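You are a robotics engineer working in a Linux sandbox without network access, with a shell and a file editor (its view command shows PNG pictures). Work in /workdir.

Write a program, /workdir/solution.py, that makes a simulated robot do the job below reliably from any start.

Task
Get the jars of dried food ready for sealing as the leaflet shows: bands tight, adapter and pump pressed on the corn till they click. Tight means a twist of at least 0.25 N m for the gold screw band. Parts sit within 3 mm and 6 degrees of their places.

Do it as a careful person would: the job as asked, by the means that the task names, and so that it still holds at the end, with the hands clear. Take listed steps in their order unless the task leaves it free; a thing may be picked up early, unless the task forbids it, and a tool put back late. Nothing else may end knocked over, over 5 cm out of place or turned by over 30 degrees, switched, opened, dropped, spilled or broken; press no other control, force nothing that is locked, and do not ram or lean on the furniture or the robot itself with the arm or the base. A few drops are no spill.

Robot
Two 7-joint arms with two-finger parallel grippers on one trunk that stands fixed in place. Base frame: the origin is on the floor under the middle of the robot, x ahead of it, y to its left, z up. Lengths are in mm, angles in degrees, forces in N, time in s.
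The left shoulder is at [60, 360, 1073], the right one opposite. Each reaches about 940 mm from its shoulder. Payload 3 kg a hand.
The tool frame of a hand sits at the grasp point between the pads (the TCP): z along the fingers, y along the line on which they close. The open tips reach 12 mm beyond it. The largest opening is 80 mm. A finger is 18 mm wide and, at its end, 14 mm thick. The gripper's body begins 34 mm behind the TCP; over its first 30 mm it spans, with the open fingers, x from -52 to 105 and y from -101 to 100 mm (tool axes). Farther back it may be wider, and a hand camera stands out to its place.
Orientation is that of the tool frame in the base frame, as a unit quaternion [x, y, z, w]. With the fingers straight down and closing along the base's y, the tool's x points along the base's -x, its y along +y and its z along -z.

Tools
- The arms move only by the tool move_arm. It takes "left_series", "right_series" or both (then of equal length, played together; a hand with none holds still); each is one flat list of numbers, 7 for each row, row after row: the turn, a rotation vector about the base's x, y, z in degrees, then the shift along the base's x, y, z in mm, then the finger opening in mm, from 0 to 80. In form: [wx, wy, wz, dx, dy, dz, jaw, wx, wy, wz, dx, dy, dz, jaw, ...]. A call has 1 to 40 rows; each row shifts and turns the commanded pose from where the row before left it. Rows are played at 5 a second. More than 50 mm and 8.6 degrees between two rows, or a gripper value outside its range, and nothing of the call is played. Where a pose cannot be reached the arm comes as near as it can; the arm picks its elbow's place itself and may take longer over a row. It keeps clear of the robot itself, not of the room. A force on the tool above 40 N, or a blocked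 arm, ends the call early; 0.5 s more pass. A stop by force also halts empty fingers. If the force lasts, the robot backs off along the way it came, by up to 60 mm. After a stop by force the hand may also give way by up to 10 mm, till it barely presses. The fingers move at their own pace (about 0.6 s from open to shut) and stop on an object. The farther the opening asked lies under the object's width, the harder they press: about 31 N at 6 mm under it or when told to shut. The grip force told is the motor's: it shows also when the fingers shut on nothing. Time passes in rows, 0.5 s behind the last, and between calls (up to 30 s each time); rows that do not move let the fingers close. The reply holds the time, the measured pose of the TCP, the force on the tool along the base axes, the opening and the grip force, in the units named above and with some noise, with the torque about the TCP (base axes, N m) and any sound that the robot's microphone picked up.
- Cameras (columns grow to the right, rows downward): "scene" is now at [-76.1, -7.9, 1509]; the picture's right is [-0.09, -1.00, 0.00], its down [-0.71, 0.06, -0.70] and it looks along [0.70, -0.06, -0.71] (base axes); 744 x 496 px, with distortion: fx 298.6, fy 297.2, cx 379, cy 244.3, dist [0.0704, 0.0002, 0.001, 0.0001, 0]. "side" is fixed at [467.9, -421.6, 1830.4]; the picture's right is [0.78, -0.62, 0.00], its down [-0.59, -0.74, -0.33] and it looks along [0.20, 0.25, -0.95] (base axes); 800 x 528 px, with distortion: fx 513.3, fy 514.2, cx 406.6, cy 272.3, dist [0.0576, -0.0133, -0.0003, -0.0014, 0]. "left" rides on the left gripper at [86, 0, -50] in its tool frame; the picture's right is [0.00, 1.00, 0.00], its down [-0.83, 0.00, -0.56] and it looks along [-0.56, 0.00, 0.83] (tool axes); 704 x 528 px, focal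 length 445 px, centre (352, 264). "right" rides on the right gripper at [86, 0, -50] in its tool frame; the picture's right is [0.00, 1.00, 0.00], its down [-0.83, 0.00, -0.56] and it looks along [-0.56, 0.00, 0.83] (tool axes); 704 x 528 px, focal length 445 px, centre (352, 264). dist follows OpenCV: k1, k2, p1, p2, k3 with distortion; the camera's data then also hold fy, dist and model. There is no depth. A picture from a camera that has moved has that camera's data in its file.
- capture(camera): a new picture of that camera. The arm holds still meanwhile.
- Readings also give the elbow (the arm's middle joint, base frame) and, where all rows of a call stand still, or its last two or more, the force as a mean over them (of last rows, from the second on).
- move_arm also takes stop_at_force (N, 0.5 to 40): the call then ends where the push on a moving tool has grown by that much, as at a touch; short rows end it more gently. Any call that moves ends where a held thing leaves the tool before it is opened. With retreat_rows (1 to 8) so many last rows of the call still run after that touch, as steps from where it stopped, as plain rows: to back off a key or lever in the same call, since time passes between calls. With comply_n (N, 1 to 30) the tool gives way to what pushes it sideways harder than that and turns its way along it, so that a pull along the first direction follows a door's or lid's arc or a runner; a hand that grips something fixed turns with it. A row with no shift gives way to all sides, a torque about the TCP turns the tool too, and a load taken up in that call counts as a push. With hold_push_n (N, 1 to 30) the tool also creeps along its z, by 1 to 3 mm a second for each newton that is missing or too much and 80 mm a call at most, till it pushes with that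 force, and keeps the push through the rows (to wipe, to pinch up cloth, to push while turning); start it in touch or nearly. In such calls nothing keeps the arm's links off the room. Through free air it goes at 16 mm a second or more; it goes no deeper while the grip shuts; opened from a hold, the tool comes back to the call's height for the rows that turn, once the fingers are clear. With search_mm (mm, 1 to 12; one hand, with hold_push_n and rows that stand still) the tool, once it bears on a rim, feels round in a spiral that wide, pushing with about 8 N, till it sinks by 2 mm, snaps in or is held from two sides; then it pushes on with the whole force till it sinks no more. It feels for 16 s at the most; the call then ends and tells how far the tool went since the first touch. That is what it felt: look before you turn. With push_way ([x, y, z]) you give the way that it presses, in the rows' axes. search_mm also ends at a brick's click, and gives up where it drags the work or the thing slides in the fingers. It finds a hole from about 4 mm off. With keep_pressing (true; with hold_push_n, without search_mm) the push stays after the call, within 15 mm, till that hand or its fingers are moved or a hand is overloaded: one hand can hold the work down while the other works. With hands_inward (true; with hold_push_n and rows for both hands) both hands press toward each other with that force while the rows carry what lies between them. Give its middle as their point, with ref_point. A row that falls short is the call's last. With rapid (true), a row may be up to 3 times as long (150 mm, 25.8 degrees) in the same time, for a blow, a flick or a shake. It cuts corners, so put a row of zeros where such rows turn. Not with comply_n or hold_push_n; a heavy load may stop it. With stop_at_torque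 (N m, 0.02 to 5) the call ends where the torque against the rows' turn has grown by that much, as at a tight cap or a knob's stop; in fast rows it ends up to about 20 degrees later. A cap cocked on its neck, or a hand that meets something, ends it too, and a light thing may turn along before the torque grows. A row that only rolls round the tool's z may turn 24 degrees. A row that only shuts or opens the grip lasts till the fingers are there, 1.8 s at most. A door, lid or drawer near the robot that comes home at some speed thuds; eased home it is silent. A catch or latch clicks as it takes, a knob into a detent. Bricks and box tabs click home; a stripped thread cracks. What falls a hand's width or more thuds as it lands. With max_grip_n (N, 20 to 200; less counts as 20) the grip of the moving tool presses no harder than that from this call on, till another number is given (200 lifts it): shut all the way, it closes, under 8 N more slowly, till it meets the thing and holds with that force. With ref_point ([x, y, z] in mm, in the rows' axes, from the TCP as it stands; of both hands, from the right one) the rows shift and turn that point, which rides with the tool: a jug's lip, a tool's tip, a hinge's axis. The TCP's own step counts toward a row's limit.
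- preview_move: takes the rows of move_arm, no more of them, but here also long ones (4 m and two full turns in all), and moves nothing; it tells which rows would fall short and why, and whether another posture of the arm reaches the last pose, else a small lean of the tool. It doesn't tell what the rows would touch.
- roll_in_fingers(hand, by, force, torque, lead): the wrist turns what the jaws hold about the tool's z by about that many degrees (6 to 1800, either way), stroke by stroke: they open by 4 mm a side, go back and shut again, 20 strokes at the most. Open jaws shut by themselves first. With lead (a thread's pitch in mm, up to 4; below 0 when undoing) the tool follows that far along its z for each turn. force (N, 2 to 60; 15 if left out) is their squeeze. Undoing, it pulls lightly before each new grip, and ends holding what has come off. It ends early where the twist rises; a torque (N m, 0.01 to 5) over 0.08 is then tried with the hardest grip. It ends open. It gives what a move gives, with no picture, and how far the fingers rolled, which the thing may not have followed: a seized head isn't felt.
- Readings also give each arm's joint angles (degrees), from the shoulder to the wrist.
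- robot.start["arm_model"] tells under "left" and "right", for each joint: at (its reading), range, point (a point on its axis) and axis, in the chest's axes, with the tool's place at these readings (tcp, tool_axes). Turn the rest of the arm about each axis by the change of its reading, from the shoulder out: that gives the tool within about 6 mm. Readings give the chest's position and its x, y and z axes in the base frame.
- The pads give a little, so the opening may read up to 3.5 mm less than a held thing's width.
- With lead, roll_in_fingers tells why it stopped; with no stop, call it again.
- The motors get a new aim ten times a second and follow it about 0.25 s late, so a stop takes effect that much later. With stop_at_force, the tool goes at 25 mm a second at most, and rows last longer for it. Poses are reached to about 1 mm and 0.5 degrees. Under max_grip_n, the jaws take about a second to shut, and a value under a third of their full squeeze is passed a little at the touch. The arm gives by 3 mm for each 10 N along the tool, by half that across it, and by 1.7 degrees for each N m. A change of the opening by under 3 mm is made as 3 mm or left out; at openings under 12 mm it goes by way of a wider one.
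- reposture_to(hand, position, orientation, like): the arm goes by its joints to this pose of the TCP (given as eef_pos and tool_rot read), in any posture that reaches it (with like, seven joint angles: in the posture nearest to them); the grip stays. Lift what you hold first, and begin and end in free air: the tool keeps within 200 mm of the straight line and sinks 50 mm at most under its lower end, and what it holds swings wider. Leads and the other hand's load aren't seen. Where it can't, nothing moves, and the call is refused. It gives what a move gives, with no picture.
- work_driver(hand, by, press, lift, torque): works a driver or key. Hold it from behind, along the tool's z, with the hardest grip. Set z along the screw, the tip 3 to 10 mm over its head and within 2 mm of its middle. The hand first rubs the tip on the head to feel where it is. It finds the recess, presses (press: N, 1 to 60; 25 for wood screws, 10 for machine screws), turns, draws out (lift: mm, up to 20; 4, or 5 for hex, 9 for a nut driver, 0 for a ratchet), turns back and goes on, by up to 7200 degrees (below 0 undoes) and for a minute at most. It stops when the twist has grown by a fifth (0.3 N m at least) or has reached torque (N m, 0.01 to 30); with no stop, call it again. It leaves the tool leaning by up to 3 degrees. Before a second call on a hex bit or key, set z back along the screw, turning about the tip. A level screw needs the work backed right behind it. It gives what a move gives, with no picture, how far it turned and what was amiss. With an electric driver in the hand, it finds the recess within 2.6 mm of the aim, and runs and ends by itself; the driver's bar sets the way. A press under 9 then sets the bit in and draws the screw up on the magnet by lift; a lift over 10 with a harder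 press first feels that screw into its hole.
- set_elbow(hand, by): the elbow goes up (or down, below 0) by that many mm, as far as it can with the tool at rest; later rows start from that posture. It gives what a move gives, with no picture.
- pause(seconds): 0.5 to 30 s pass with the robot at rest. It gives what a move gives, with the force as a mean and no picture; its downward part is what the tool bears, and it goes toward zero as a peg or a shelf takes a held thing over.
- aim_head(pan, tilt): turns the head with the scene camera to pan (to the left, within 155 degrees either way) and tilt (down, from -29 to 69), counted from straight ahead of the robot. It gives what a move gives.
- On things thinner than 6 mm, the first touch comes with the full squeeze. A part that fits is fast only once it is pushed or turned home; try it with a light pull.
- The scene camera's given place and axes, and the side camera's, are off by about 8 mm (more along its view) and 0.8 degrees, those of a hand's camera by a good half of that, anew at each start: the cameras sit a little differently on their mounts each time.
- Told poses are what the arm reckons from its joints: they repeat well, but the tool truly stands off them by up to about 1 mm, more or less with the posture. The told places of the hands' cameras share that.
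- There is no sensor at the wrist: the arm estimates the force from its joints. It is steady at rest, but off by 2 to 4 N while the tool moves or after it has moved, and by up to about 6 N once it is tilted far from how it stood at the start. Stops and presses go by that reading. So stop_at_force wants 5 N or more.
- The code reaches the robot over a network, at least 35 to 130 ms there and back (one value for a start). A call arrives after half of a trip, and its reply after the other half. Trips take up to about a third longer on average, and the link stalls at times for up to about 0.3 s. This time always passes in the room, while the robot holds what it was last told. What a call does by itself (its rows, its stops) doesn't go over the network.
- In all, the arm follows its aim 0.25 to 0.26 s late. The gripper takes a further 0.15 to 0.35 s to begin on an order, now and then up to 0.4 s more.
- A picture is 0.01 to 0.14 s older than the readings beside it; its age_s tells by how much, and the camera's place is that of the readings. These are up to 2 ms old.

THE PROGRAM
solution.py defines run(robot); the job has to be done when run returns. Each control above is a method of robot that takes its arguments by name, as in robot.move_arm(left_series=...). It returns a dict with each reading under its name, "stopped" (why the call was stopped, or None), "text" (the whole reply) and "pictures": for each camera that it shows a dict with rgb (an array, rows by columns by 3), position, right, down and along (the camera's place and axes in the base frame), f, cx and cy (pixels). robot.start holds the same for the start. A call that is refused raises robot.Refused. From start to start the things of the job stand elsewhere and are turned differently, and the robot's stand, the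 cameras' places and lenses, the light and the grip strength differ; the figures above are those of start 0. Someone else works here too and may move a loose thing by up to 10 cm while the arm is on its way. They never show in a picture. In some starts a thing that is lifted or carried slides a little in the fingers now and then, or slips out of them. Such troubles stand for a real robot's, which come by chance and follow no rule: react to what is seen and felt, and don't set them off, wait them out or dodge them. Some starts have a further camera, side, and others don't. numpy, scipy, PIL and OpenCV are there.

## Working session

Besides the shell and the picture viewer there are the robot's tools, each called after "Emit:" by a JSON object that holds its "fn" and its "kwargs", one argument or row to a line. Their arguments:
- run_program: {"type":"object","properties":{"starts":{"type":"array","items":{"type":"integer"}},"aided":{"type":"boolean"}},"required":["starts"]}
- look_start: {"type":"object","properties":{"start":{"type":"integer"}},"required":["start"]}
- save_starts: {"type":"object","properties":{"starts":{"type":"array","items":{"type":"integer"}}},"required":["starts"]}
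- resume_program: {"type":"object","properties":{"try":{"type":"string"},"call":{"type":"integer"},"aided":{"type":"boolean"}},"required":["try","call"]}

Start 0 reads:
clock: 0.0
left_eef_pos: [527.6, 106.1, 1050.3]
left_tool_rot: [-0.001, 1.0, 0.0, 0.0]
left_contact_force: [0.0, 0.0, 0.0]
left_wrist_torque: [0.0, 0.0, 0.0]
left_gripper_width: 80.1
left_gripper_force: 0.0
left_joint angles: [21.9, -1.4, 6.6, 123.4, 0.2, 58.0, 28.5]
left_elbow: [125.0, 323.1, 1391.1]
right_eef_pos: [430.8, -303.6, 1081.5]
right_tool_rot: [0.0, 1.0, 0.0, 0.0]
right_contact_force: [0.0, 0.0, 0.0]
right_wrist_torque: [0.0, 0.0, 0.0]
right_gripper_width: 80.1
right_gripper_force: 0.0
right_joint angles: [3.6, -31.4, 4.6, 147.8, 2.7, 63.6, 6.3]
right_elbow: [-34.9, -358.9, 1385.8]
chest position: [-0.1, 0.0, 1073.0]
chest axes: [[1.0, 0.0004, 0.0], [-0.0004, 1.0, 0.0], [0.0, 0.0, 1.0]]
head pan, tilt: [-5.1, 45.4]
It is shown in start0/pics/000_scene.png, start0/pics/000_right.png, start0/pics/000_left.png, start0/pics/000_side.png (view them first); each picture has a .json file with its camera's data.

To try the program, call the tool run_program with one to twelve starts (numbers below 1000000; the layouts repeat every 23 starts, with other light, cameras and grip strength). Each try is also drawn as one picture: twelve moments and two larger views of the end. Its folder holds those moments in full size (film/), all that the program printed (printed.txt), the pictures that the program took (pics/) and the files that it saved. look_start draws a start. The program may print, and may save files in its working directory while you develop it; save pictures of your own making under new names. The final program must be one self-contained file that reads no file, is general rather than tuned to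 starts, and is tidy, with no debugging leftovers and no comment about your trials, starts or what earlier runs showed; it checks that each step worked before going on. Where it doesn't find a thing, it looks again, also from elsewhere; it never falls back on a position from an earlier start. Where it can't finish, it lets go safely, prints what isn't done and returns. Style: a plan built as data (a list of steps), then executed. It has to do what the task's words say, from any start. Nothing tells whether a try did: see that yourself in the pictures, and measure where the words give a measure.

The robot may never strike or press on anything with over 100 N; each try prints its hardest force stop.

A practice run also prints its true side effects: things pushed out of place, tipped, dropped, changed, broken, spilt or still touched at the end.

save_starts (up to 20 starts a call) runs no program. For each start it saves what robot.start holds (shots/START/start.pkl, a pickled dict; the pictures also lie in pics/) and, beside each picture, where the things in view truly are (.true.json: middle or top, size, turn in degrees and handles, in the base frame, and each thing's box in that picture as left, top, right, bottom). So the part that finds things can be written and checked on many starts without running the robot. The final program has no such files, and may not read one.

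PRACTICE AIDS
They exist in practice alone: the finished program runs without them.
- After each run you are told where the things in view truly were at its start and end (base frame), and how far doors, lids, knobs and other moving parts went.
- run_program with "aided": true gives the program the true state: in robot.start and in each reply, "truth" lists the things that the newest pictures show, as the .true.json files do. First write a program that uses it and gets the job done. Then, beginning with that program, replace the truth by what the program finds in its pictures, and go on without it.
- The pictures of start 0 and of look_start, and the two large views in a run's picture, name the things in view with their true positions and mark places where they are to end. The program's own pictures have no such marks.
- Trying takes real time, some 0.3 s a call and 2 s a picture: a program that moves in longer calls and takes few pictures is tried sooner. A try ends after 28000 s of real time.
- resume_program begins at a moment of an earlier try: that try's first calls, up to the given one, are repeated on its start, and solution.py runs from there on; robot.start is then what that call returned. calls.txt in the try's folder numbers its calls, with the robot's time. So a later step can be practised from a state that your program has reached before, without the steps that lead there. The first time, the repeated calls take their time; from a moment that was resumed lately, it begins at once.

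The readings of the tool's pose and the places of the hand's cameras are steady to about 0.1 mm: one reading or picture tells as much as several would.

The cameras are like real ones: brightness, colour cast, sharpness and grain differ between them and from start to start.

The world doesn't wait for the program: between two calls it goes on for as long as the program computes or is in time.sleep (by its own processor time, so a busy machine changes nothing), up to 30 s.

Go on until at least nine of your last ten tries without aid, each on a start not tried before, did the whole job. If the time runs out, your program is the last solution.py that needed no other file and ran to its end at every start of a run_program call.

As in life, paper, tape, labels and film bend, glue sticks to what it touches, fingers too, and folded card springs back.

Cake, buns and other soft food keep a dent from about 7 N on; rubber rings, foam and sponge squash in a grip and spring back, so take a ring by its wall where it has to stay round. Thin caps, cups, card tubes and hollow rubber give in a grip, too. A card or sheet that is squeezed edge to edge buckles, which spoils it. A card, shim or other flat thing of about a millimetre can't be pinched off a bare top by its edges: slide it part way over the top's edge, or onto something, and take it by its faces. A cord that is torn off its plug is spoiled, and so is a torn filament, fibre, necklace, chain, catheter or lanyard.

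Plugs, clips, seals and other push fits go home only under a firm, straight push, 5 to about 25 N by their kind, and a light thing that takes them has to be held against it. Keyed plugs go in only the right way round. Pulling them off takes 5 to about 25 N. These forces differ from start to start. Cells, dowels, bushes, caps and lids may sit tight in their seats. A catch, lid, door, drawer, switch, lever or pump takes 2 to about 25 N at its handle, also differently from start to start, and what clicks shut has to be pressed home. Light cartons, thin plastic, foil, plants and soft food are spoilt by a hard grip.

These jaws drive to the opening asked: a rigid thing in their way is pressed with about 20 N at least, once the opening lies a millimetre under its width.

```bash
cd /workdir; ls -laR . | head -50; cat start0/pics/*.json; nproc; free -g; python3 -c "import cv2, scipy, numpy; print(cv2.__version__, scipy.__version__, numpy.__version__)"
```

```text
.:
total 16
drwxr-xr-x  4 agent agent 4096 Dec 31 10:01 .
drwxr-xr-x 22 root  root  4096 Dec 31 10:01 ..
drwxr-xr-x  2 agent agent 4096 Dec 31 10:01 pics
drwxr-xr-x  3 agent agent 4096 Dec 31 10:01 start0

./pics:
total 8
drwxr-xr-x 2 agent agent 4096 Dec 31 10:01 .
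drwxr-xr-x 4 agent agent 4096 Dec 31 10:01 ..

./start0:
total 12
drwxr-xr-x 3 agent agent 4096 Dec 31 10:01 .
drwxr-xr-x 4 agent agent 4096 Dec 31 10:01 ..
drwxr-xr-x 2 agent agent 4096 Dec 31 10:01 pics

./start0/pics:
total 2116
drwxr-xr-x 2 agent agent   4096 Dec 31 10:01 .
drwxr-xr-x 3 agent agent   4096 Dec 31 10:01 ..
-rw-r--r-- 1 agent agent    192 Jan  1  1970 000_left.json
-rw-r--r-- 1 agent agent 468815 Jan  1  1970 000_left.png
-rw-r--r-- 1 agent agent    194 Jan  1  1970 000_right.json
-rw-r--r-- 1 agent agent 537994 Jan  1  1970 000_right.png
-rw-r--r-- 1 agent agent    271 Jan  1  1970 000_scene.json
-rw-r--r-- 1 agent agent 502643 Jan  1  1970 000_scene.png
-rw-r--r-- 1 agent agent    277 Jan  1  1970 000_side.json
-rw-r--r-- 1 agent agent 623092 Jan  1  1970 000_side.png
{"position": [441.0, 105.9, 1099.8], "right": [-0.0016, 1.0, 0.0006], "down": [0.8268, 0.001, 0.5624], "along": [0.5624, 0.0014, -0.8268], "f": 445.4, "cx": 352.0, "cy": 264.0, "age_s": 0.023}{"position": [344.6, -304.0, 1132.9], "right": [-0.0007, 1.0, 0.0006], "down": [0.8268, 0.0003, 0.5625], "along": [0.5625, 0.0009, -0.8268], "f": 445.4, "cx": 352.0, "cy": 264.0, "age_s": 0.024}{"position": [-76.1, -7.9, 1509.0], "right": [-0.0887, -0.9961, 0.0], "down": [-0.7094, 0.0632, -0.702], "along": [0.6992, -0.0623, -0.7122], "f": 298.6, "cx": 379.0, "cy": 244.3, "fy": 297.2, "dist": [0.0704, 0.0002, 0.001, 0.0001, 0], "model": "radial", "age_s": 0.032}{"position": [467.9, -421.6, 1830.4], "right": [0.7823, -0.6229, 0.0], "down": [-0.5889, -0.7396, -0.3258], "along": [0.2029, 0.2549, -0.9455], "f": 513.3, "cx": 406.6, "cy": 272.3, "fy": 514.2, "dist": [0.0576, -0.0133, -0.0003, -0.0014, 0], "model": "radial", "age_s": 0.039}2
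               total        used        free      shared  buff/cache   available
Mem:               3           0           3           0           0           3
Swap:              0           0           0
4.12.0 1.16.1 2.3.5
```

View /workdir/start0/pics/000_scene.png

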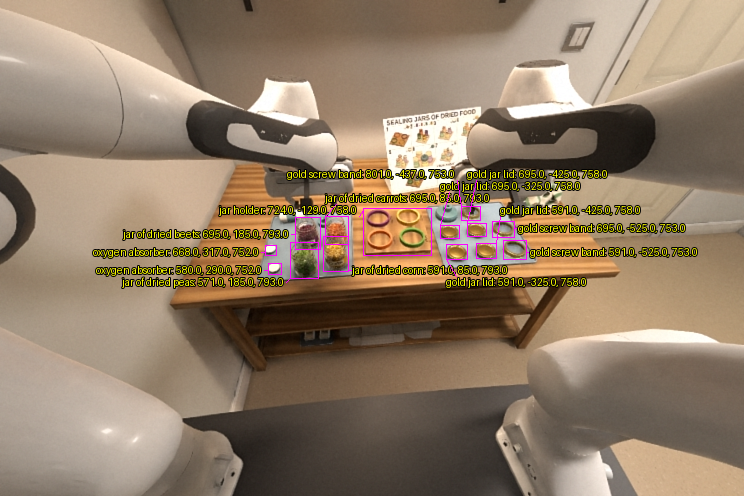

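View /workdir/start0/pics/000_right.png

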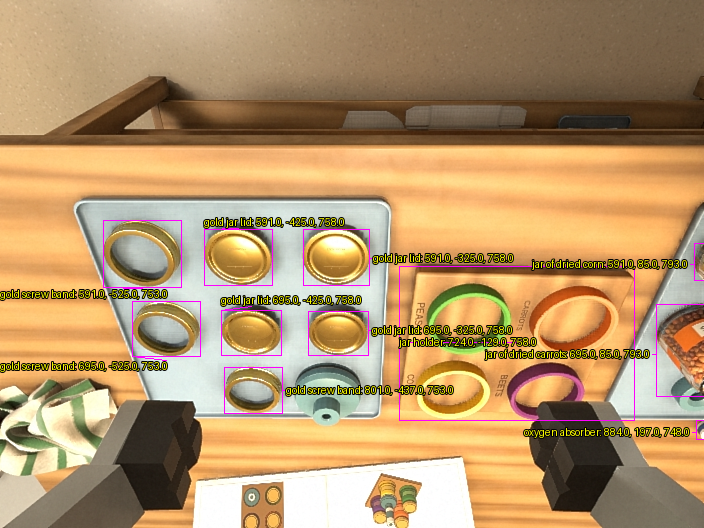

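View /workdir/start0/pics/000_left.png

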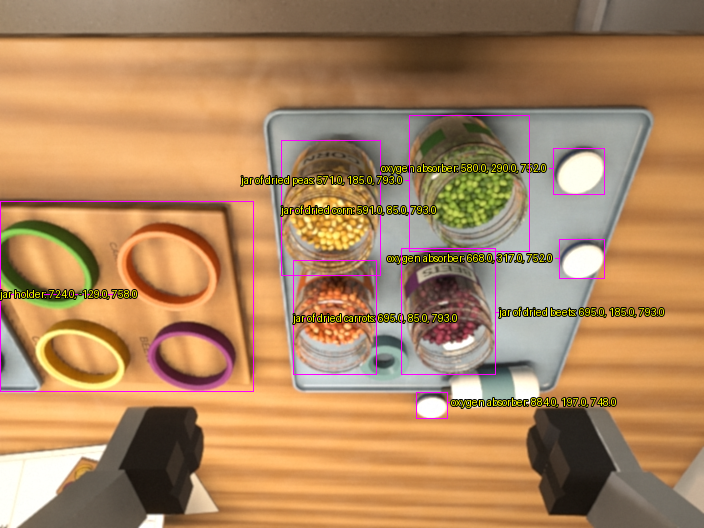

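View /workdir/start0/pics/000_side.png

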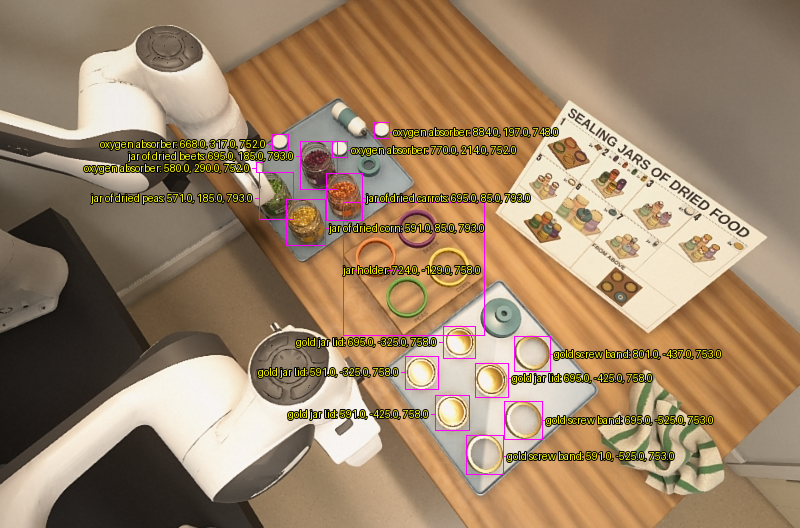

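Emit:
{"fn": "save_starts", "kwargs": {
  "starts": [0,1,2,3,4,5,6,7,8,9,10,11]
}}

```text
shots/0: start.pkl, pics/000_scene.true.json, pics/000_right.true.json, pics/000_left.true.json, pics/000_side.true.json
shots/1: start.pkl, pics/000_scene.true.json, pics/000_right.true.json, pics/000_left.true.json, pics/000_side.true.json
shots/2: start.pkl, pics/000_scene.true.json, pics/000_right.true.json, pics/000_left.true.json, pics/000_side.true.json
shots/3: start.pkl, pics/000_scene.true.json, pics/000_right.true.json, pics/000_left.true.json, pics/000_side.true.json
shots/4: start.pkl, pics/000_scene.true.json, pics/000_right.true.json, pics/000_left.true.json, pics/000_side.true.json
shots/5: start.pkl, pics/000_scene.true.json, pics/000_right.true.json, pics/000_left.true.json, pics/000_side.true.json
shots/6: start.pkl, pics/000_scene.true.json, pics/000_right.true.json, pics/000_left.true.json, pics/000_side.true.json
shots/7: start.pkl, pics/000_scene.true.json, pics/000_right.true.json, pics/000_left.true.json, pics/000_side.true.json
shots/8: start.pkl, pics/000_scene.true.json, pics/000_right.true.json, pics/000_left.true.json, pics/000_side.true.json
shots/9: start.pkl, pics/000_scene.true.json, pics/000_right.true.json, pics/000_left.true.json, pics/000_side.true.json
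shots/10: start.pkl, pics/000_scene.true.json, pics/000_right.true.json, pics/000_left.true.json, pics/000_side.true.json
shots/11: start.pkl, pics/000_scene.true.json, pics/000_right.true.json, pics/000_left.true.json, pics/000_side.true.json
```

Emit:
{"fn": "save_starts", "kwargs": {
  "starts": [12,13,14,15,16,17,18,19,20,21,22]
}}

```text
shots/12: start.pkl, pics/000_scene.true.json, pics/000_right.true.json, pics/000_left.true.json, pics/000_side.true.json
shots/13: start.pkl, pics/000_scene.true.json, pics/000_right.true.json, pics/000_left.true.json, pics/000_side.true.json
shots/14: start.pkl, pics/000_scene.true.json, pics/000_right.true.json, pics/000_left.true.json, pics/000_side.true.json
shots/15: start.pkl, pics/000_scene.true.json, pics/000_right.true.json, pics/000_left.true.json, pics/000_side.true.json
shots/16: start.pkl, pics/000_scene.true.json, pics/000_right.true.json, pics/000_left.true.json, pics/000_side.true.json
shots/17: start.pkl, pics/000_scene.true.json, pics/000_right.true.json, pics/000_left.true.json, pics/000_side.true.json
shots/18: start.pkl, pics/000_scene.true.json, pics/000_right.true.json, pics/000_left.true.json, pics/000_side.true.json
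shots/19: start.pkl, pics/000_scene.true.json, pics/000_right.true.json, pics/000_left.true.json, pics/000_side.true.json
shots/20: start.pkl, pics/000_scene.true.json, pics/000_right.true.json, pics/000_left.true.json, pics/000_side.true.json
shots/21: start.pkl, pics/000_scene.true.json, pics/000_right.true.json, pics/000_left.true.json, pics/000_side.true.json
shots/22: start.pkl, pics/000_scene.true.json, pics/000_right.true.json, pics/000_left.true.json, pics/000_side.true.json
```

```bash
cd /workdir; ls -R shots/0; cat shots/0/pics/000_side.true.json; python3 -c "
import pickle
d=pickle.load(open('shots/0/start.pkl','rb'))
for k,v in d.items():
    if k=='pictures':
        for c,p in v.items(): print(c,{a:(b if a!='rgb' else b.shape) for a,b in p.items()})
    else: print(k,v)
"
```

```text
shots/0:
pics
start.pkl

shots/0/pics:
000_left.json
000_left.png
000_left.true.json
000_right.json
000_right.png
000_right.true.json
000_scene.json
000_scene.png
000_scene.true.json
000_side.json
000_side.png
000_side.true.json
{"time_s": 0.0, "things": [{"name": "jar holder", "centre": [724.0, -129.0, 758.0], "size": [224.0, 230.0, 37.0], "yaw": -1.0, "tilt": 0, "foot_top_z": [740.0, 777.0], "box": [343, 202, 484, 335]}, {"name": "jar of dried corn", "centre": [591.0, 85.0, 793.0], "size": [73.0, 73.0, 98.0], "yaw": -90.0, "tilt": 0, "foot_top_z": [744.0, 842.0], "box": [286, 199, 325, 245]}, {"name": "oxygen absorber", "centre": [580.0, 290.0, 752.0], "size": [36.0, 36.0, 16.0], "yaw": -90.0, "tilt": 0, "foot_top_z": [744.0, 760.0], "box": [256, 162, 263, 172]}, {"name": "gold jar lid", "centre": [591.0, -325.0, 758.0], "size": [68.0, 68.0, 3.0], "yaw": -90.0, "tilt": 0, "foot_top_z": [756.0, 759.0], "box": [405, 356, 438, 389]}, {"name": "jar of dried peas", "centre": [571.0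, 185.0, 793.0], "size": [73.0, 73.0, 98.0], "yaw": -165.0, "tilt": 0, "foot_top_z": [744.0, 842.0], "box": [259, 172, 293, 219]}, {"name": "oxygen absorber", "centre": [668.0, 317.0, 752.0], "size": [36.0, 36.0, 16.0], "yaw": -152.0, "tilt": 0, "foot_top_z": [744.0, 760.0], "box": [272, 134, 288, 150]}, {"name": "gold jar lid", "centre": [591.0, -425.0, 758.0], "size": [68.0, 68.0, 3.0], "yaw": -90.0, "tilt": 0, "foot_top_z": [756.0, 759.0], "box": [435, 395, 469, 430]}, {"name": "jar of dried carrots", "centre": [695.0, 85.0, 793.0], "size": [73.0, 73.0, 98.0], "yaw": -90.0, "tilt": 0, "foot_top_z": [744.0, 842.0], "box": [326, 173, 362, 220]}, {"name": "oxygen absorber", "centre": [770.0, 214.0, 752.0], "size": [36.0, 36.0, 16.0], "yaw": 8.0, "tilt": 0, "foot_top_z": [744.0, 760.0], "box": [332, 141, 347, 157]}, {"name": "gold jar lid", "centre": [695.0, -325.0, 758.0], "size": [68.0, 68.0, 3.0], "yaw": -90.0, "tilt": 0, "foot_top_z": [756.0, 759.0], "box": [443, 326, 475, 358]}, {"name": "jar of dried beets", "centre": [695.0, 185.0, 793.0], "size": [73.0, 73.0, 98.0], "yaw": -90.0, "tilt": 0, "foot_top_z": [744.0, 842.0], "box": [300, 141, 337, 189]}, {"name": "oxygen absorber", "centre": [884.0, 197.0, 748.0], "size": [36.0, 36.0, 16.0], "yaw": -153.0, "tilt": 0, "foot_top_z": [740.0, 756.0], "box": [374, 122, 389, 138]}, {"name": "gold jar lid", "centre": [695.0, -425.0, 758.0], "size": [68.0, 68.0, 3.0], "yaw": -90.0, "tilt": 0, "foot_top_z": [756.0, 759.0], "box": [475, 363, 508, 397]}, {"name": "gold screw band", "centre": [591.0, -525.0, 753.0], "size": [73.0, 71.0, 17.0], "yaw": -90.0, "tilt": 0, "foot_top_z": [744.0, 761.0], "box": [466, 435, 503, 474]}, {"name": "gold screw band", "centre": [695.0, -525.0, 753.0], "size": [73.0, 71.0, 17.0], "yaw": -90.0, "tilt":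 0, "foot_top_z": [744.0, 761.0], "box": [504, 401, 542, 439]}, {"name": "gold screw band", "centre": [801.0, -437.0, 753.0], "size": [73.0, 71.0, 17.0], "yaw": -80.0, "tilt": 0, "foot_top_z": [744.0, 761.0], "box": [514, 336, 550, 371]}]}stopped None
text clock: 0.0
left_eef_pos: [527.6, 106.1, 1050.3]
left_tool_rot: [-0.001, 1.0, 0.0, 0.0]
left_contact_force: [0.0, 0.0, 0.0]
left_wrist_torque: [0.0, 0.0, 0.0]
left_gripper_width: 80.1
left_gripper_force: 0.0
left_joint angles: [21.9, -1.4, 6.6, 123.4, 0.2, 58.0, 28.5]
left_elbow: [125.0, 323.1, 1391.1]
right_eef_pos: [430.8, -303.6, 1081.5]
right_tool_rot: [0.0, 1.0, 0.0, 0.0]
right_contact_force: [0.0, 0.0, 0.0]
right_wrist_torque: [0.0, 0.0, 0.0]
right_gripper_width: 80.1
right_gripper_force: 0.0
right_joint angles: [3.6, -31.4, 4.6, 147.8, 2.7, 63.6, 6.3]
right_elbow: [-34.9, -358.9, 1385.8]
chest position: [-0.1, 0.0, 1073.0]
chest axes: [[1.0, 0.0004, 0.0], [-0.0004, 1.0, 0.0], [0.0, 0.0, 1.0]]
head pan, tilt: [-5.1, 45.4]
clock 0.0
left_eef_pos [527.6, 106.1, 1050.3]
left_tool_rot [-0.001, 1.0, 0.0, 0.0]
left_contact_force [0.0, 0.0, 0.0]
left_wrist_torque [0.0, 0.0, 0.0]
left_gripper_width 80.1
left_gripper_force 0.0
left_joint angles [21.9, -1.4, 6.6, 123.4, 0.2, 58.0, 28.5]
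left_elbow [125.0, 323.1, 1391.1]
right_eef_pos [430.8, -303.6, 1081.5]
right_tool_rot [0.0, 1.0, 0.0, 0.0]
right_contact_force [0.0, 0.0, 0.0]
right_wrist_torque [0.0, 0.0, 0.0]
right_gripper_width 80.1
right_gripper_force 0.0
right_joint angles [3.6, -31.4, 4.6, 147.8, 2.7, 63.6, 6.3]
right_elbow [-34.9, -358.9, 1385.8]
chest position [-0.1, 0.0, 1073.0]
chest axes [[1.0, 0.0004, 0.0], [-0.0004, 1.0, 0.0], [0.0, 0.0, 1.0]]
head pan, tilt [-5.1, 45.4]
scene {'position': array([ -76.1,   -7.9, 1509. ]), 'right': array([-0.0887, -0.9961,  0.    ]), 'down': array([-0.7094,  0.0632, -0.702 ]), 'along': array([ 0.6992, -0.0623, -0.7122]), 'f': 298.6, 'cx': 379.0, 'cy': 244.3, 'fy': 297.2, 'dist': array([0.0704, 0.0002, 0.001 , 0.0001, 0.    ]), 'model': 'radial', 'age_s': 0.032, 'rgb': (496, 744, 3)}
right {'position': array([ 344.6, -304. , 1132.9]), 'right': array([-7.e-04,  1.e+00,  6.e-04]), 'down': array([8.268e-01, 3.000e-04, 5.625e-01]), 'along': array([ 0.5625,  0.0009, -0.8268]), 'f': 445.4, 'cx': 352.0, 'cy': 264.0, 'age_s': 0.024, 'rgb': (528, 704, 3)}
left {'position': array([ 441. ,  105.9, 1099.8]), 'right': array([-1.6e-03,  1.0e+00,  6.0e-04]), 'down': array([0.8268, 0.001 , 0.5624]), 'along': array([ 0.5624,  0.0014, -0.8268]), 'f': 445.4, 'cx': 352.0, 'cy': 264.0, 'age_s': 0.023, 'rgb': (528, 704, 3)}
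side {'position': array([ 467.9, -421.6, 1830.4]), 'right': array([ 0.7823, -0.6229,  0.    ]), 'down': array([-0.5889, -0.7396, -0.3258]), 'along': array([ 0.2029,  0.2549, -0.9455]), 'f': 513.3, 'cx': 406.6, 'cy': 272.3, 'fy': 514.2, 'dist': array([ 0.0576, -0.0133, -0.0003, -0.0014,  0.    ]), 'model': 'radial', 'age_s': 0.039, 'rgb': (528, 800, 3)}
arm_model {'left': {'at': [21.86, -1.36, 6.64, 123.36, 0.16, 58.0, 28.45], 'range': [[-164.0, 164.0], [-99.0, 99.0], [-164.0, 164.0], [6.0, 174.0], [-164.0, 164.0], [-33.0, 179.0], [-209.0, 119.0]], 'point': [[60.0, 360.0, 0.0], [60.0, 360.0, 0.0], [53.0, 362.8, 315.9], [125.5, 323.4, 317.9], [450.3, 147.6, 184.3], [450.3, 147.6, 184.3], [527.7, 105.7, 77.3]], 'axis': [[0.0, 0.0, -1.0], [0.3723, 0.9281, 0.0], [0.022, -0.0088, -0.9997], [0.477, 0.8789, 0.0027], [-0.746, 0.4032, 0.53], [0.4757, 0.8796, 0.0004], [0.0, -0.0004, 1.0]], 'slides': [False, False, False, False, False, False, False], 'tcp': [527.7, 105.8, -22.7], 'tool_axes': [[-1.0, -0.0008, 0.0], [-0.0008, 1.0, 0.0004], [0.0, 0.0004, -1.0]]}, 'right': {'at': [3.58, -31.41, 4.6, 147.78, 2.69, 63.56, 6.3], 'range': [[-164.0, 164.0], [-99.0, 99.0], [-164.0, 164.0], [6.0, 174.0], [-164.0, 164.0], [-33.0, 179.0], [-209.0, 119.0]], 'point': [[60.0, -360.0, 0.0], [60.0, -360.0, 0.0], [-104.4, -370.3, 269.7], [-34.7, -359.3, 312.6], [343.1, -313.6, 215.4], [343.1, -313.6, 215.4], [430.6, -303.9, 108.4]], 'axis': [[0.0, 0.0, 1.0], [-0.0624, 0.9981, 0.0], [-0.5201, -0.0325, 0.8535], [-0.1305, 0.9906, -0.0418], [0.89, 0.0985, -0.4452], [-0.1098, 0.994, 0.0003], [0.0001, 0.0003, -1.0]], 'slides': [False, False, False, False, False, False, False], 'tcp': [430.6, -303.9, 8.4], 'tool_axes': [[-1.0, 0.0, -0.0001], [0.0, 1.0, 0.0003], [0.0001, 0.0003, -1.0]]}}
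```

```bash
cd /workdir; mkdir -p dev; cat > dev/mont.py <<'E'
import pickle,cv2,numpy as np,sys,json,glob
for s in range(23):
    d=pickle.load(open(f'shots/{s}/start.pkl','rb'))
    T={}
    for f in glob.glob(f'shots/{s}/pics/*.true.json'):
        for t in json.load(open(f))['things']:
            T[(t['name'],tuple(t['centre']))]=t
    print('---',s,list(d['pictures']),d['left_eef_pos'],d['right_eef_pos'],d['chest position'],d['head pan, tilt'])
    by={}
    for (n,c),t in T.items(): by.setdefault(n,[]).append([int(x) for x in c]+[int(t['yaw'])]+([t['size']] if 'holder' in n else []))
    for n in sorted(by): print('  ',n,by[n])
E
python3 dev/mont.py
```

```text
--- 0 ['scene', 'right', 'left', 'side'] [527.6, 106.1, 1050.3] [430.8, -303.6, 1081.5] [-0.1, 0.0, 1073.0] [-5.1, 45.4]
   gold jar lid [[591, -325, 758, -90], [591, -425, 758, -90], [695, -325, 758, -90], [695, -425, 758, -90]]
   gold screw band [[591, -525, 753, -90], [695, -525, 753, -90], [801, -437, 753, -80]]
   jar holder [[724, -129, 758, -1, [224.0, 230.0, 37.0]]]
   jar of dried beets [[695, 185, 793, -90]]
   jar of dried carrots [[695, 85, 793, -90]]
   jar of dried corn [[591, 85, 793, -90]]
   jar of dried peas [[571, 185, 793, -165]]
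   oxygen absorber [[580, 290, 752, -90], [668, 317, 752, -152], [770, 214, 752, 8], [884, 197, 748, -153]]
--- 1 ['scene', 'right', 'left', 'side'] [677.0, 115.5, 1062.9] [457.9, -259.2, 1018.6] [-0.0, 0.2, 1072.9] [-16.1, 47.6]
   gold jar lid [[572, -377, 758, -89], [573, -477, 758, -89], [676, -376, 758, -89], [677, -476, 758, -89]]
   gold screw band [[574, -577, 753, -89], [678, -576, 753, -89], [780, -527, 753, -7]]
   jar holder [[738, -176, 758, -87, [224.0, 230.0, 37.0]]]
   jar of dried beets [[695, 135, 793, -90]]
   jar of dried carrots [[695, 35, 793, -90]]
   jar of dried corn [[591, 35, 793, -90]]
   jar of dried peas [[591, 135, 793, -90]]
   oxygen absorber [[510, 96, 748, -87], [633, 250, 752, -117], [749, 207, 752, -87], [830, 243, 752, -145]]
--- 2 ['scene', 'right', 'left', 'side'] [599.8, 271.9, 1066.2] [645.3, -270.5, 1063.0] [0.0, 0.1, 1073.1] [-1.9, 44.8]
   gold jar lid [[566, -280, 758, -86], [573, -380, 758, -86], [670, -273, 758, -86], [677, -373, 758, -86]]
   gold screw band [[580, -480, 753, -86], [684, -472, 753, -86], [799, -463, 753, 1]]
   jar holder [[730, -65, 758, -90, [224.0, 230.0, 37.0]]]
   jar of dried beets [[695, 235, 793, -90]]
   jar of dried carrots [[706, 123, 793, 17]]
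   jar of dried corn [[591, 135, 793, -90]]
   jar of dried peas [[591, 235, 793, -90]]
   oxygen absorber [[578, 361, 752, 66], [664, 313, 752, 104], [769, 353, 752, 14], [837, 313, 752, 28]]
--- 3 ['scene', 'right', 'left', 'side'] [407.5, 50.6, 1088.5] [441.5, -265.6, 1092.8] [0.0, -0.0, 1073.1] [-14.2, 46.1]
   gold jar lid [[592, -371, 758, -92], [589, -471, 758, -92], [696, -374, 758, -92], [693, -474, 758, -92]]
   gold screw band [[586, -571, 753, -92], [690, -574, 753, -92], [803, -533, 753, -167]]
   jar holder [[709, -174, 758, -84, [224.0, 230.0, 37.0]]]
   jar of dried beets [[695, 135, 793, -90]]
   jar of dried carrots [[695, 35, 793, -90]]
   jar of dried corn [[591, 35, 793, -90]]
   jar of dried peas [[591, 135, 793, -90]]
   oxygen absorber [[510, 120, 748, -62], [579, 224, 752, -93], [720, 240, 752, -90], [820, 221, 752, 59]]
--- 4 ['scene', 'right', 'left', 'side'] [519.4, 260.7, 1059.5] [487.6, -171.5, 993.5] [-0.1, -0.0, 1073.0] [-2.1, 46.2]
   gold jar lid [[588, -217, 758, -93], [582, -317, 758, -93], [692, -223, 758, -93], [686, -323, 758, -93]]
   gold screw band [[576, -417, 753, -93], [680, -423, 753, -93], [791, -422, 753, 42]]
   jar holder [[698, -13, 758, 176, [224.0, 230.0, 37.0]]]
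   jar of dried beets [[695, 285, 793, -90]]
   jar of dried carrots [[695, 185, 793, -90]]
   jar of dried corn [[570, 188, 793, -93]]
   jar of dried peas [[591, 285, 793, -90]]
   oxygen absorber [[580, 390, 752, -90], [650, 390, 752, -90], [778, 304, 752, -131], [837, 382, 752, 126]]
--- 5 ['scene', 'right', 'left', 'side'] [495.0, 206.9, 1085.8] [491.0, -207.8, 1069.5] [-0.1, -0.0, 1072.9] [5.6, 45.5]
   gold jar lid [[612, -177, 758, -89], [613, -277, 758, -89], [716, -176, 758, -89], [717, -276, 758, -89]]
   gold screw band [[596, -377, 753, -119], [718, -376, 753, -89], [822, -374, 753, -89]]
   jar holder [[742, 28, 758, -97, [224.0, 230.0, 37.0]]]
   jar of dried beets [[745, 335, 793, -90]]
   jar of dried carrots [[745, 235, 793, -90]]
   jar of dried corn [[641, 235, 793, -90]]
   jar of dried peas [[641, 335, 793, -90]]
   oxygen absorber [[557, 457, 748, 50], [658, 426, 752, 124], [760, 425, 752, 8], [848, 407, 752, 83]]
--- 6 ['scene', 'right', 'left', 'side'] [556.7, 211.2, 1029.4] [604.9, -315.4, 1040.5] [0.0, 0.2, 1073.1] [1.3, 45.7]
   gold jar lid [[541, -225, 758, -90], [541, -325, 758, -90], [645, -225, 758, -90], [645, -325, 758, -90]]
   gold screw band [[541, -425, 753, -90], [645, -425, 753, -90], [749, -425, 753, -90]]
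   jar holder [[711, -22, 758, -93, [224.0, 230.0, 37.0]]]
   jar of dried beets [[648, 294, 793, -92]]
   jar of dried carrots [[644, 194, 793, -92]]
   jar of dried corn [[540, 198, 793, -92]]
   jar of dried peas [[544, 298, 793, -92]]
   oxygen absorber [[509, 412, 752, 157], [604, 388, 752, -105], [677, 398, 752, -92], [747, 395, 752, -92]]
--- 7 ['scene', 'right', 'left', 'side'] [491.5, 263.7, 988.4] [600.1, -308.3, 1049.3] [0.1, -0.1, 1073.0] [-2.9, 44.1]
   gold jar lid [[651, -216, 758, -90], [650, -316, 758, -90], [755, -217, 758, -90], [754, -317, 758, -90]]
   gold screw band [[650, -416, 753, -90], [754, -417, 753, -90], [858, -418, 753, -90]]
   jar holder [[729, -15, 758, -84, [224.0, 230.0, 37.0]]]
   jar of dried beets [[749, 301, 793, -88]]
   jar of dried carrots [[753, 201, 793, -88]]
   jar of dried corn [[656, 214, 793, 98]]
   jar of dried peas [[646, 317, 793, 43]]
   oxygen absorber [[603, 429, 752, -6], [673, 406, 752, -102], [770, 407, 752, -88], [882, 325, 752, -136]]
--- 8 ['scene', 'right', 'left', 'side'] [518.2, 207.5, 1041.0] [585.8, -303.9, 1069.4] [-0.1, 0.0, 1073.1] [-0.5, 45.7]
   gold jar lid [[521, -227, 758, -89], [522, -327, 758, -89], [625, -226, 758, -89], [626, -326, 758, -89]]
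   gold screw band [[523, -427, 753, -89], [627, -426, 753, -89], [715, -387, 753, -83]]
   jar holder [[693, -29, 758, -92, [224.0, 230.0, 37.0]]]
   jar of dried beets [[645, 285, 793, -90]]
   jar of dried carrots [[645, 185, 793, -90]]
   jar of dried corn [[541, 185, 793, -90]]
   jar of dried peas [[541, 285, 793, -90]]
   oxygen absorber [[526, 411, 752, -61], [617, 404, 752, -12], [676, 370, 752, 167], [771, 380, 752, -63]]
--- 9 ['scene', 'right', 'left', 'side'] [489.2, 248.3, 1092.2] [522.0, -183.0, 1030.2] [-0.0, -0.0, 1073.3] [1.7, 45.7]
   gold jar lid [[574, -177, 758, -88], [578, -277, 758, -88], [678, -173, 758, -88], [682, -273, 758, -88]]
   gold screw band [[581, -377, 753, -88], [685, -373, 753, -88], [783, -309, 753, -46]]
   jar holder [[729, 35, 758, -100, [224.0, 230.0, 37.0]]]
   jar of dried beets [[705, 341, 793, -88]]
   jar of dried carrots [[708, 241, 793, -88]]
   jar of dried corn [[604, 238, 793, -88]]
   jar of dried peas [[614, 339, 793, -98]]
   oxygen absorber [[596, 462, 752, 77], [665, 429, 752, 136], [737, 475, 752, 97], [829, 431, 752, 154]]
--- 10 ['scene', 'right', 'left', 'side'] [577.8, 168.4, 1090.1] [513.5, -347.0, 1046.0] [-0.1, 0.0, 1073.1] [-6.0, 43.5]
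   gold jar lid [[634, -361, 758, -93], [629, -461, 758, -93], [738, -366, 758, -93], [733, -466, 758, -93]]
   gold screw band [[624, -561, 753, -93], [728, -566, 753, -93], [832, -571, 753, -93]]
   jar holder [[765, -159, 758, -89, [224.0, 230.0, 37.0]]]
   jar of dried beets [[743, 143, 793, -88]]
   jar of dried carrots [[747, 43, 793, -88]]
   jar of dried corn [[643, 39, 793, -88]]
   jar of dried peas [[639, 139, 793, -88]]
   oxygen absorber [[594, 262, 752, -60], [694, 246, 752, -88], [782, 276, 752, -103], [869, 187, 752, -59]]
--- 11 ['scene', 'right', 'left', 'side'] [534.5, 223.0, 1083.0] [463.3, -268.2, 990.1] [0.1, 0.0, 1072.9] [-4.7, 44.8]
   gold jar lid [[602, -279, 758, -89], [604, -379, 758, -89], [706, -276, 758, -89], [708, -376, 758, -89]]
   gold screw band [[607, -479, 753, -89], [711, -476, 753, -89], [815, -473, 753, -89]]
   jar holder [[685, -70, 758, -84, [224.0, 230.0, 37.0]]]
   jar of dried beets [[695, 235, 793, -90]]
   jar of dried carrots [[695, 135, 793, -90]]
   jar of dried corn [[591, 135, 793, -90]]
   jar of dried peas [[591, 235, 793, -90]]
   oxygen absorber [[559, 356, 752, 108], [620, 361, 752, 87], [762, 343, 752, -163], [812, 273, 752, -8]]
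--- 12 ['scene', 'right', 'left', 'side'] [596.9, 263.6, 1002.8] [454.8, -250.6, 1025.9] [-0.1, 0.0, 1073.0] [-4.5, 44.7]
   gold jar lid [[593, -268, 758, -91], [590, -368, 758, -91], [697, -271, 758, -91], [694, -371, 758, -91]]
   gold screw band [[588, -468, 753, -91], [692, -471, 753, -91], [808, -396, 753, -20]]
   jar holder [[757, -74, 758, -177, [224.0, 230.0, 37.0]]]
   jar of dried beets [[698, 238, 793, -91]]
   jar of dried carrots [[696, 138, 793, -91]]
   jar of dried corn [[592, 140, 793, -91]]
   jar of dried peas [[594, 240, 793, -91]]
   oxygen absorber [[568, 320, 752, -123], [654, 344, 752, -91], [716, 359, 752, -13], [784, 254, 752, -96]]
--- 13 ['scene', 'right', 'left', 'side'] [559.6, 211.4, 1047.0] [553.6, -351.1, 1053.8] [0.0, -0.1, 1073.2] [-6.7, 44.2]
   gold jar lid [[636, -309, 758, -92], [632, -409, 758, -92], [740, -313, 758, -92], [736, -413, 758, -92]]
   gold screw band [[628, -509, 753, -92], [727, -502, 753, 74], [836, -517, 753, -92]]
   jar holder [[817, -123, 758, -90, [224.0, 230.0, 37.0]]]
   jar of dried beets [[745, 185, 793, -90]]
   jar of dried carrots [[745, 85, 793, -90]]
   jar of dried corn [[641, 85, 793, -90]]
   jar of dried peas [[641, 185, 793, -90]]
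   oxygen absorber [[605, 307, 752, -130], [703, 263, 752, -11], [771, 263, 752, 20], [858, 220, 752, -162]]
--- 14 ['scene', 'right', 'left', 'side'] [565.9, 278.5, 995.8] [464.5, -245.0, 1085.8] [0.0, 0.0, 1073.0] [-4.6, 49.0]
   gold jar lid [[595, -266, 758, -89], [596, -366, 758, -89], [699, -265, 758, -89], [700, -365, 758, -89]]
   gold screw band [[597, -466, 753, -89], [701, -465, 753, -89], [826, -411, 753, 58]]
   jar holder [[740, -66, 758, -176, [224.0, 230.0, 37.0]]]
   jar of dried beets [[709, 241, 793, -91]]
   jar of dried carrots [[708, 141, 793, -91]]
   jar of dried corn [[604, 143, 793, -91]]
   jar of dried peas [[605, 243, 793, -91]]
   oxygen absorber [[588, 333, 752, -173], [665, 366, 752, -67], [736, 346, 752, -91], [815, 285, 752, -128]]
--- 15 ['scene', 'right', 'left', 'side'] [546.1, 214.0, 988.7] [465.2, -247.7, 1078.5] [-0.1, -0.1, 1073.0] [-7.1, 46.3]
   gold jar lid [[598, -262, 758, -92], [595, -362, 758, -92], [702, -266, 758, -92], [699, -366, 758, -92]]
   gold screw band [[591, -462, 753, -92], [695, -466, 753, -92], [817, -395, 753, 66]]
   jar holder [[740, -67, 758, -94, [224.0, 230.0, 37.0]]]
   jar of dried beets [[694, 274, 793, 170]]
   jar of dried carrots [[695, 135, 793, -90]]
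   jar of dried corn [[591, 135, 793, -90]]
   jar of dried peas [[569, 263, 793, -105]]
   oxygen absorber [[580, 340, 752, -90], [656, 366, 752, -149], [756, 356, 752, -39], [821, 334, 752, -172]]
--- 16 ['scene', 'right', 'left', 'side'] [478.9, 75.5, 1022.9] [496.4, -264.7, 1030.3] [0.1, 0.1, 1073.0] [-9.6, 43.7]
   gold jar lid [[641, -375, 758, -90], [641, -475, 758, -90], [745, -375, 758, -90], [745, -475, 758, -90]]
   gold screw band [[641, -575, 753, -90], [745, -575, 753, -90], [835, -523, 753, -170]]
   jar holder [[775, -177, 758, -95, [224.0, 230.0, 37.0]]]
   jar of dried beets [[754, 174, 793, 180]]
   jar of dried carrots [[757, 45, 793, -86]]
   jar of dried corn [[654, 38, 793, -86]]
   jar of dried peas [[647, 138, 793, -86]]
   oxygen absorber [[622, 210, 752, -28], [664, 271, 752, -173], [768, 251, 752, -86], [864, 259, 752, 154]]
--- 17 ['scene', 'right', 'left', 'side'] [649.7, 203.4, 1024.3] [539.6, -312.3, 1037.1] [0.1, -0.0, 1073.2] [-2.6, 46.8]
   gold jar lid [[602, -277, 758, -87], [608, -377, 758, -87], [706, -271, 758, -87], [711, -371, 758, -87]]
   gold screw band [[613, -476, 753, -87], [717, -470, 753, -87], [826, -384, 753, -132]]
   jar holder [[620, -68, 758, -176, [224.0, 230.0, 37.0]]]
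   jar of dried beets [[695, 235, 793, -90]]
   jar of dried carrots [[695, 135, 793, -90]]
   jar of dried corn [[591, 135, 793, -90]]
   jar of dried peas [[605, 229, 793, -6]]
   oxygen absorber [[576, 312, 752, 160], [634, 317, 752, 99], [776, 281, 752, -176], [837, 338, 752, -155]]
--- 18 ['scene', 'right', 'left', 'side'] [483.3, 199.1, 1063.2] [520.2, -203.4, 1084.0] [0.0, -0.1, 1073.0] [-1.3, 43.7]
   gold jar lid [[641, -275, 758, -90], [641, -375, 758, -90], [745, -275, 758, -90], [745, -375, 758, -90]]
   gold screw band [[641, -475, 753, -90], [745, -475, 753, -90], [840, -426, 753, 173]]
   jar holder [[767, -93, 758, -90, [224.0, 230.0, 37.0]]]
   jar of dried beets [[745, 235, 793, -78]]
   jar of dried carrots [[766, 137, 793, -78]]
   jar of dried corn [[664, 116, 793, -78]]
   jar of dried peas [[631, 209, 793, -166]]
   oxygen absorber [[619, 330, 752, 168], [679, 328, 752, -78], [752, 366, 752, -23], [832, 301, 752, -67]]
--- 19 ['scene', 'right', 'left', 'side'] [584.3, 154.2, 1031.0] [505.1, -246.3, 1085.0] [-0.0, 0.0, 1073.1] [-2.5, 42.6]
   gold jar lid [[641, -275, 758, -90], [641, -375, 758, -90], [745, -275, 758, -90], [745, -375, 758, -90]]
   gold screw band [[641, -475, 753, -90], [745, -475, 753, -90], [848, -460, 753, 5]]
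   jar holder [[730, -70, 758, -80, [224.0, 230.0, 37.0]]]
   jar of dried beets [[745, 235, 793, -90]]
   jar of dried carrots [[756, 131, 793, -112]]
   jar of dried corn [[641, 135, 793, -90]]
   jar of dried peas [[641, 235, 793, -90]]
   oxygen absorber [[612, 317, 752, -34], [700, 340, 752, -90], [822, 316, 752, -121], [889, 319, 752, 79]]
--- 20 ['scene', 'right', 'left', 'side'] [662.2, 198.7, 1030.2] [528.0, -311.2, 1039.9] [0.0, 0.0, 1073.1] [-11.8, 49.0]
   gold jar lid [[541, -325, 758, -90], [541, -425, 758, -90], [645, -325, 758, -90], [645, -425, 758, -90]]
   gold screw band [[541, -525, 753, -90], [645, -525, 753, -90], [746, -451, 753, -139]]
   jar holder [[712, -120, 758, -7, [224.0, 230.0, 37.0]]]
   jar of dried beets [[645, 185, 793, -90]]
   jar of dried carrots [[645, 85, 793, -90]]
   jar of dried corn [[535, 71, 793, -109]]
   jar of dried peas [[533, 200, 793, -46]]
   oxygen absorber [[530, 290, 752, -90], [588, 311, 752, 167], [722, 218, 752, 169], [742, 301, 752, -116]]
--- 21 ['scene', 'right', 'left', 'side'] [576.4, 154.6, 1083.3] [486.4, -267.5, 1048.8] [-0.0, 0.0, 1073.1] [-5.9, 46.0]
   gold jar lid [[586, -329, 758, -88], [590, -429, 758, -88], [690, -325, 758, -88], [694, -425, 758, -88]]
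   gold screw band [[593, -529, 753, -88], [718, -520, 753, -53], [817, -525, 753, 93]]
   jar holder [[663, -117, 758, -85, [224.0, 230.0, 37.0]]]
   jar of dried beets [[695, 185, 793, -90]]
   jar of dried carrots [[695, 85, 793, -90]]
   jar of dried corn [[591, 85, 793, -90]]
   jar of dried peas [[591, 185, 793, -90]]
   oxygen absorber [[512, 161, 748, -11], [555, 317, 752, 20], [717, 318, 752, 78], [787, 227, 752, 35]]
--- 22 ['scene', 'right', 'left', 'side'] [658.9, 116.9, 1033.5] [553.9, -334.3, 1091.9] [-0.0, 0.0, 1073.0] [-4.6, 44.5]
   gold jar lid [[621, -374, 758, -86], [628, -473, 758, -86], [724, -366, 758, -86], [732, -465, 758, -86]]
   gold screw band [[636, -573, 753, -86], [740, -565, 753, -86], [860, -511, 753, -137]]
   jar holder [[821, -160, 758, -176, [224.0, 230.0, 37.0]]]
   jar of dried beets [[745, 135, 793, -90]]
   jar of dried carrots [[745, 35, 793, -90]]
   jar of dried corn [[641, 35, 793, -90]]
   jar of dried peas [[641, 135, 793, -90]]
   oxygen absorber [[645, 223, 752, 82], [700, 240, 752, -90], [759, 253, 752, -10], [873, 252, 752, 110]]
```

```bash
cd /workdir; cat > dev/m2.py <<'E'
import pickle,cv2,numpy as np,sys
ims=[]
for s in range(23):
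    d=pickle.load(open(f'shots/{s}/start.pkl','rb'))
    print(s,{k:v['rgb'].shape for k,v in d['pictures'].items()}, d['pictures']['side']['position'], d['pictures']['left']['f'], d['pictures']['left'].get('dist'))
    ims.append(cv2.resize(d['pictures']['side']['rgb'][:,:,::-1],(660,436)))
for k in range(0,23,6):
    g=ims[k:k+6]
    while len(g)<6: g.append(g[0]*0)
    cv2.imwrite(f'dev/side{k}.png',np.vstack([np.hstack(g[:3]),np.hstack(g[3:])]))
d=pickle.load(open(f'shots/0/start.pkl','rb'))
im=d['pictures']['side']['rgb'][80:350,480:790,::-1]
cv2.imwrite('dev/leaf.png',cv2.resize(im,None,fx=4,fy=4,interpolation=cv2.INTER_CUBIC))
E
python3 dev/m2.py
```

```text
0 {'scene': (496, 744, 3), 'right': (528, 704, 3), 'left': (528, 704, 3), 'side': (528, 800, 3)} [ 467.9 -421.6 1830.4] 445.4 None
1 {'scene': (496, 744, 3), 'right': (528, 704, 3), 'left': (528, 704, 3), 'side': (528, 800, 3)} [ 497.  -300.4 1834.9] 445.4 None
2 {'scene': (496, 744, 3), 'right': (528, 704, 3), 'left': (528, 704, 3), 'side': (528, 800, 3)} [ 356.5 -408.9 2160. ] 445.4 None
3 {'scene': (496, 744, 3), 'right': (528, 704, 3), 'left': (528, 704, 3), 'side': (528, 800, 3)} [ 717.9 -125.6 1861.5] 445.4 None
4 {'scene': (496, 744, 3), 'right': (528, 704, 3), 'left': (528, 704, 3), 'side': (528, 800, 3)} [ 560.3 -109.  1858.2] 445.4 None
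5 {'scene': (496, 744, 3), 'right': (528, 704, 3), 'left': (528, 704, 3), 'side': (528, 800, 3)} [ 584.3  114.4 1872.2] 445.4 None
6 {'scene': (496, 744, 3), 'right': (528, 704, 3), 'left': (528, 704, 3), 'side': (528, 800, 3)} [ 285.7  387.2 2124.2] 445.4 None
7 {'scene': (496, 744, 3), 'right': (528, 704, 3), 'left': (528, 704, 3), 'side': (528, 800, 3)} [ 450.8  137.8 1828. ] 445.4 None
8 {'scene': (496, 744, 3), 'right': (528, 704, 3), 'left': (528, 704, 3), 'side': (528, 800, 3)} [ 840.8   91.7 1831. ] 445.4 None
9 {'scene': (496, 744, 3), 'right': (528, 704, 3), 'left': (528, 704, 3), 'side': (528, 800, 3)} [ 462.9  -48.1 1846.7] 445.4 None
10 {'scene': (496, 744, 3), 'right': (528, 704, 3), 'left': (528, 704, 3), 'side': (528, 800, 3)} [ 576.8 -487.4 1833.9] 445.4 None
11 {'scene': (496, 744, 3), 'right': (528, 704, 3), 'left': (528, 704, 3), 'side': (528, 800, 3)} [ 620.3 -151.  1880.9] 445.4 None
12 {'scene': (496, 744, 3), 'right': (528, 704, 3), 'left': (528, 704, 3), 'side': (528, 800, 3)} [ 607.3 -186.5 1865.6] 445.4 None
13 {'scene': (496, 744, 3), 'right': (528, 704, 3), 'left': (528, 704, 3), 'side': (528, 800, 3)} [ 480.2  107.5 1824.2] 445.4 None
14 {'scene': (496, 744, 3), 'right': (528, 704, 3), 'left': (528, 704, 3), 'side': (528, 800, 3)} [ 476.  -334.9 1847.9] 445.4 None
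15 {'scene': (496, 744, 3), 'right': (528, 704, 3), 'left': (528, 704, 3), 'side': (528, 800, 3)} [ 563.1  317.5 1783.4] 445.4 None
16 {'scene': (496, 744, 3), 'right': (528, 704, 3), 'left': (528, 704, 3), 'side': (528, 800, 3)} [ 558.9 -480.7 1798. ] 445.4 None
17 {'scene': (496, 744, 3), 'right': (528, 704, 3), 'left': (528, 704, 3), 'side': (528, 800, 3)} [ 597.9 -426.4 1791.5] 445.4 None
18 {'scene': (496, 744, 3), 'right': (528, 704, 3), 'left': (528, 704, 3), 'side': (528, 800, 3)} [ 370.7 -368.4 2170.5] 445.4 None
19 {'scene': (496, 744, 3), 'right': (528, 704, 3), 'left': (528, 704, 3), 'side': (528, 800, 3)} [ 427.  -480.9 2124.1] 445.4 None
20 {'scene': (496, 744, 3), 'right': (528, 704, 3), 'left': (528, 704, 3), 'side': (528, 800, 3)} [ 755.8 -224.7 1866.5] 445.4 None
21 {'scene': (496, 744, 3), 'right': (528, 704, 3), 'left': (528, 704, 3), 'side': (528, 800, 3)} [ 467.9 -290.7 1853. ] 445.4 None
22 {'scene': (496, 744, 3), 'right': (528, 704, 3), 'left': (528, 704, 3), 'side': (528, 800, 3)} [ 515.3 -366.3 1827.6] 445.4 None
```

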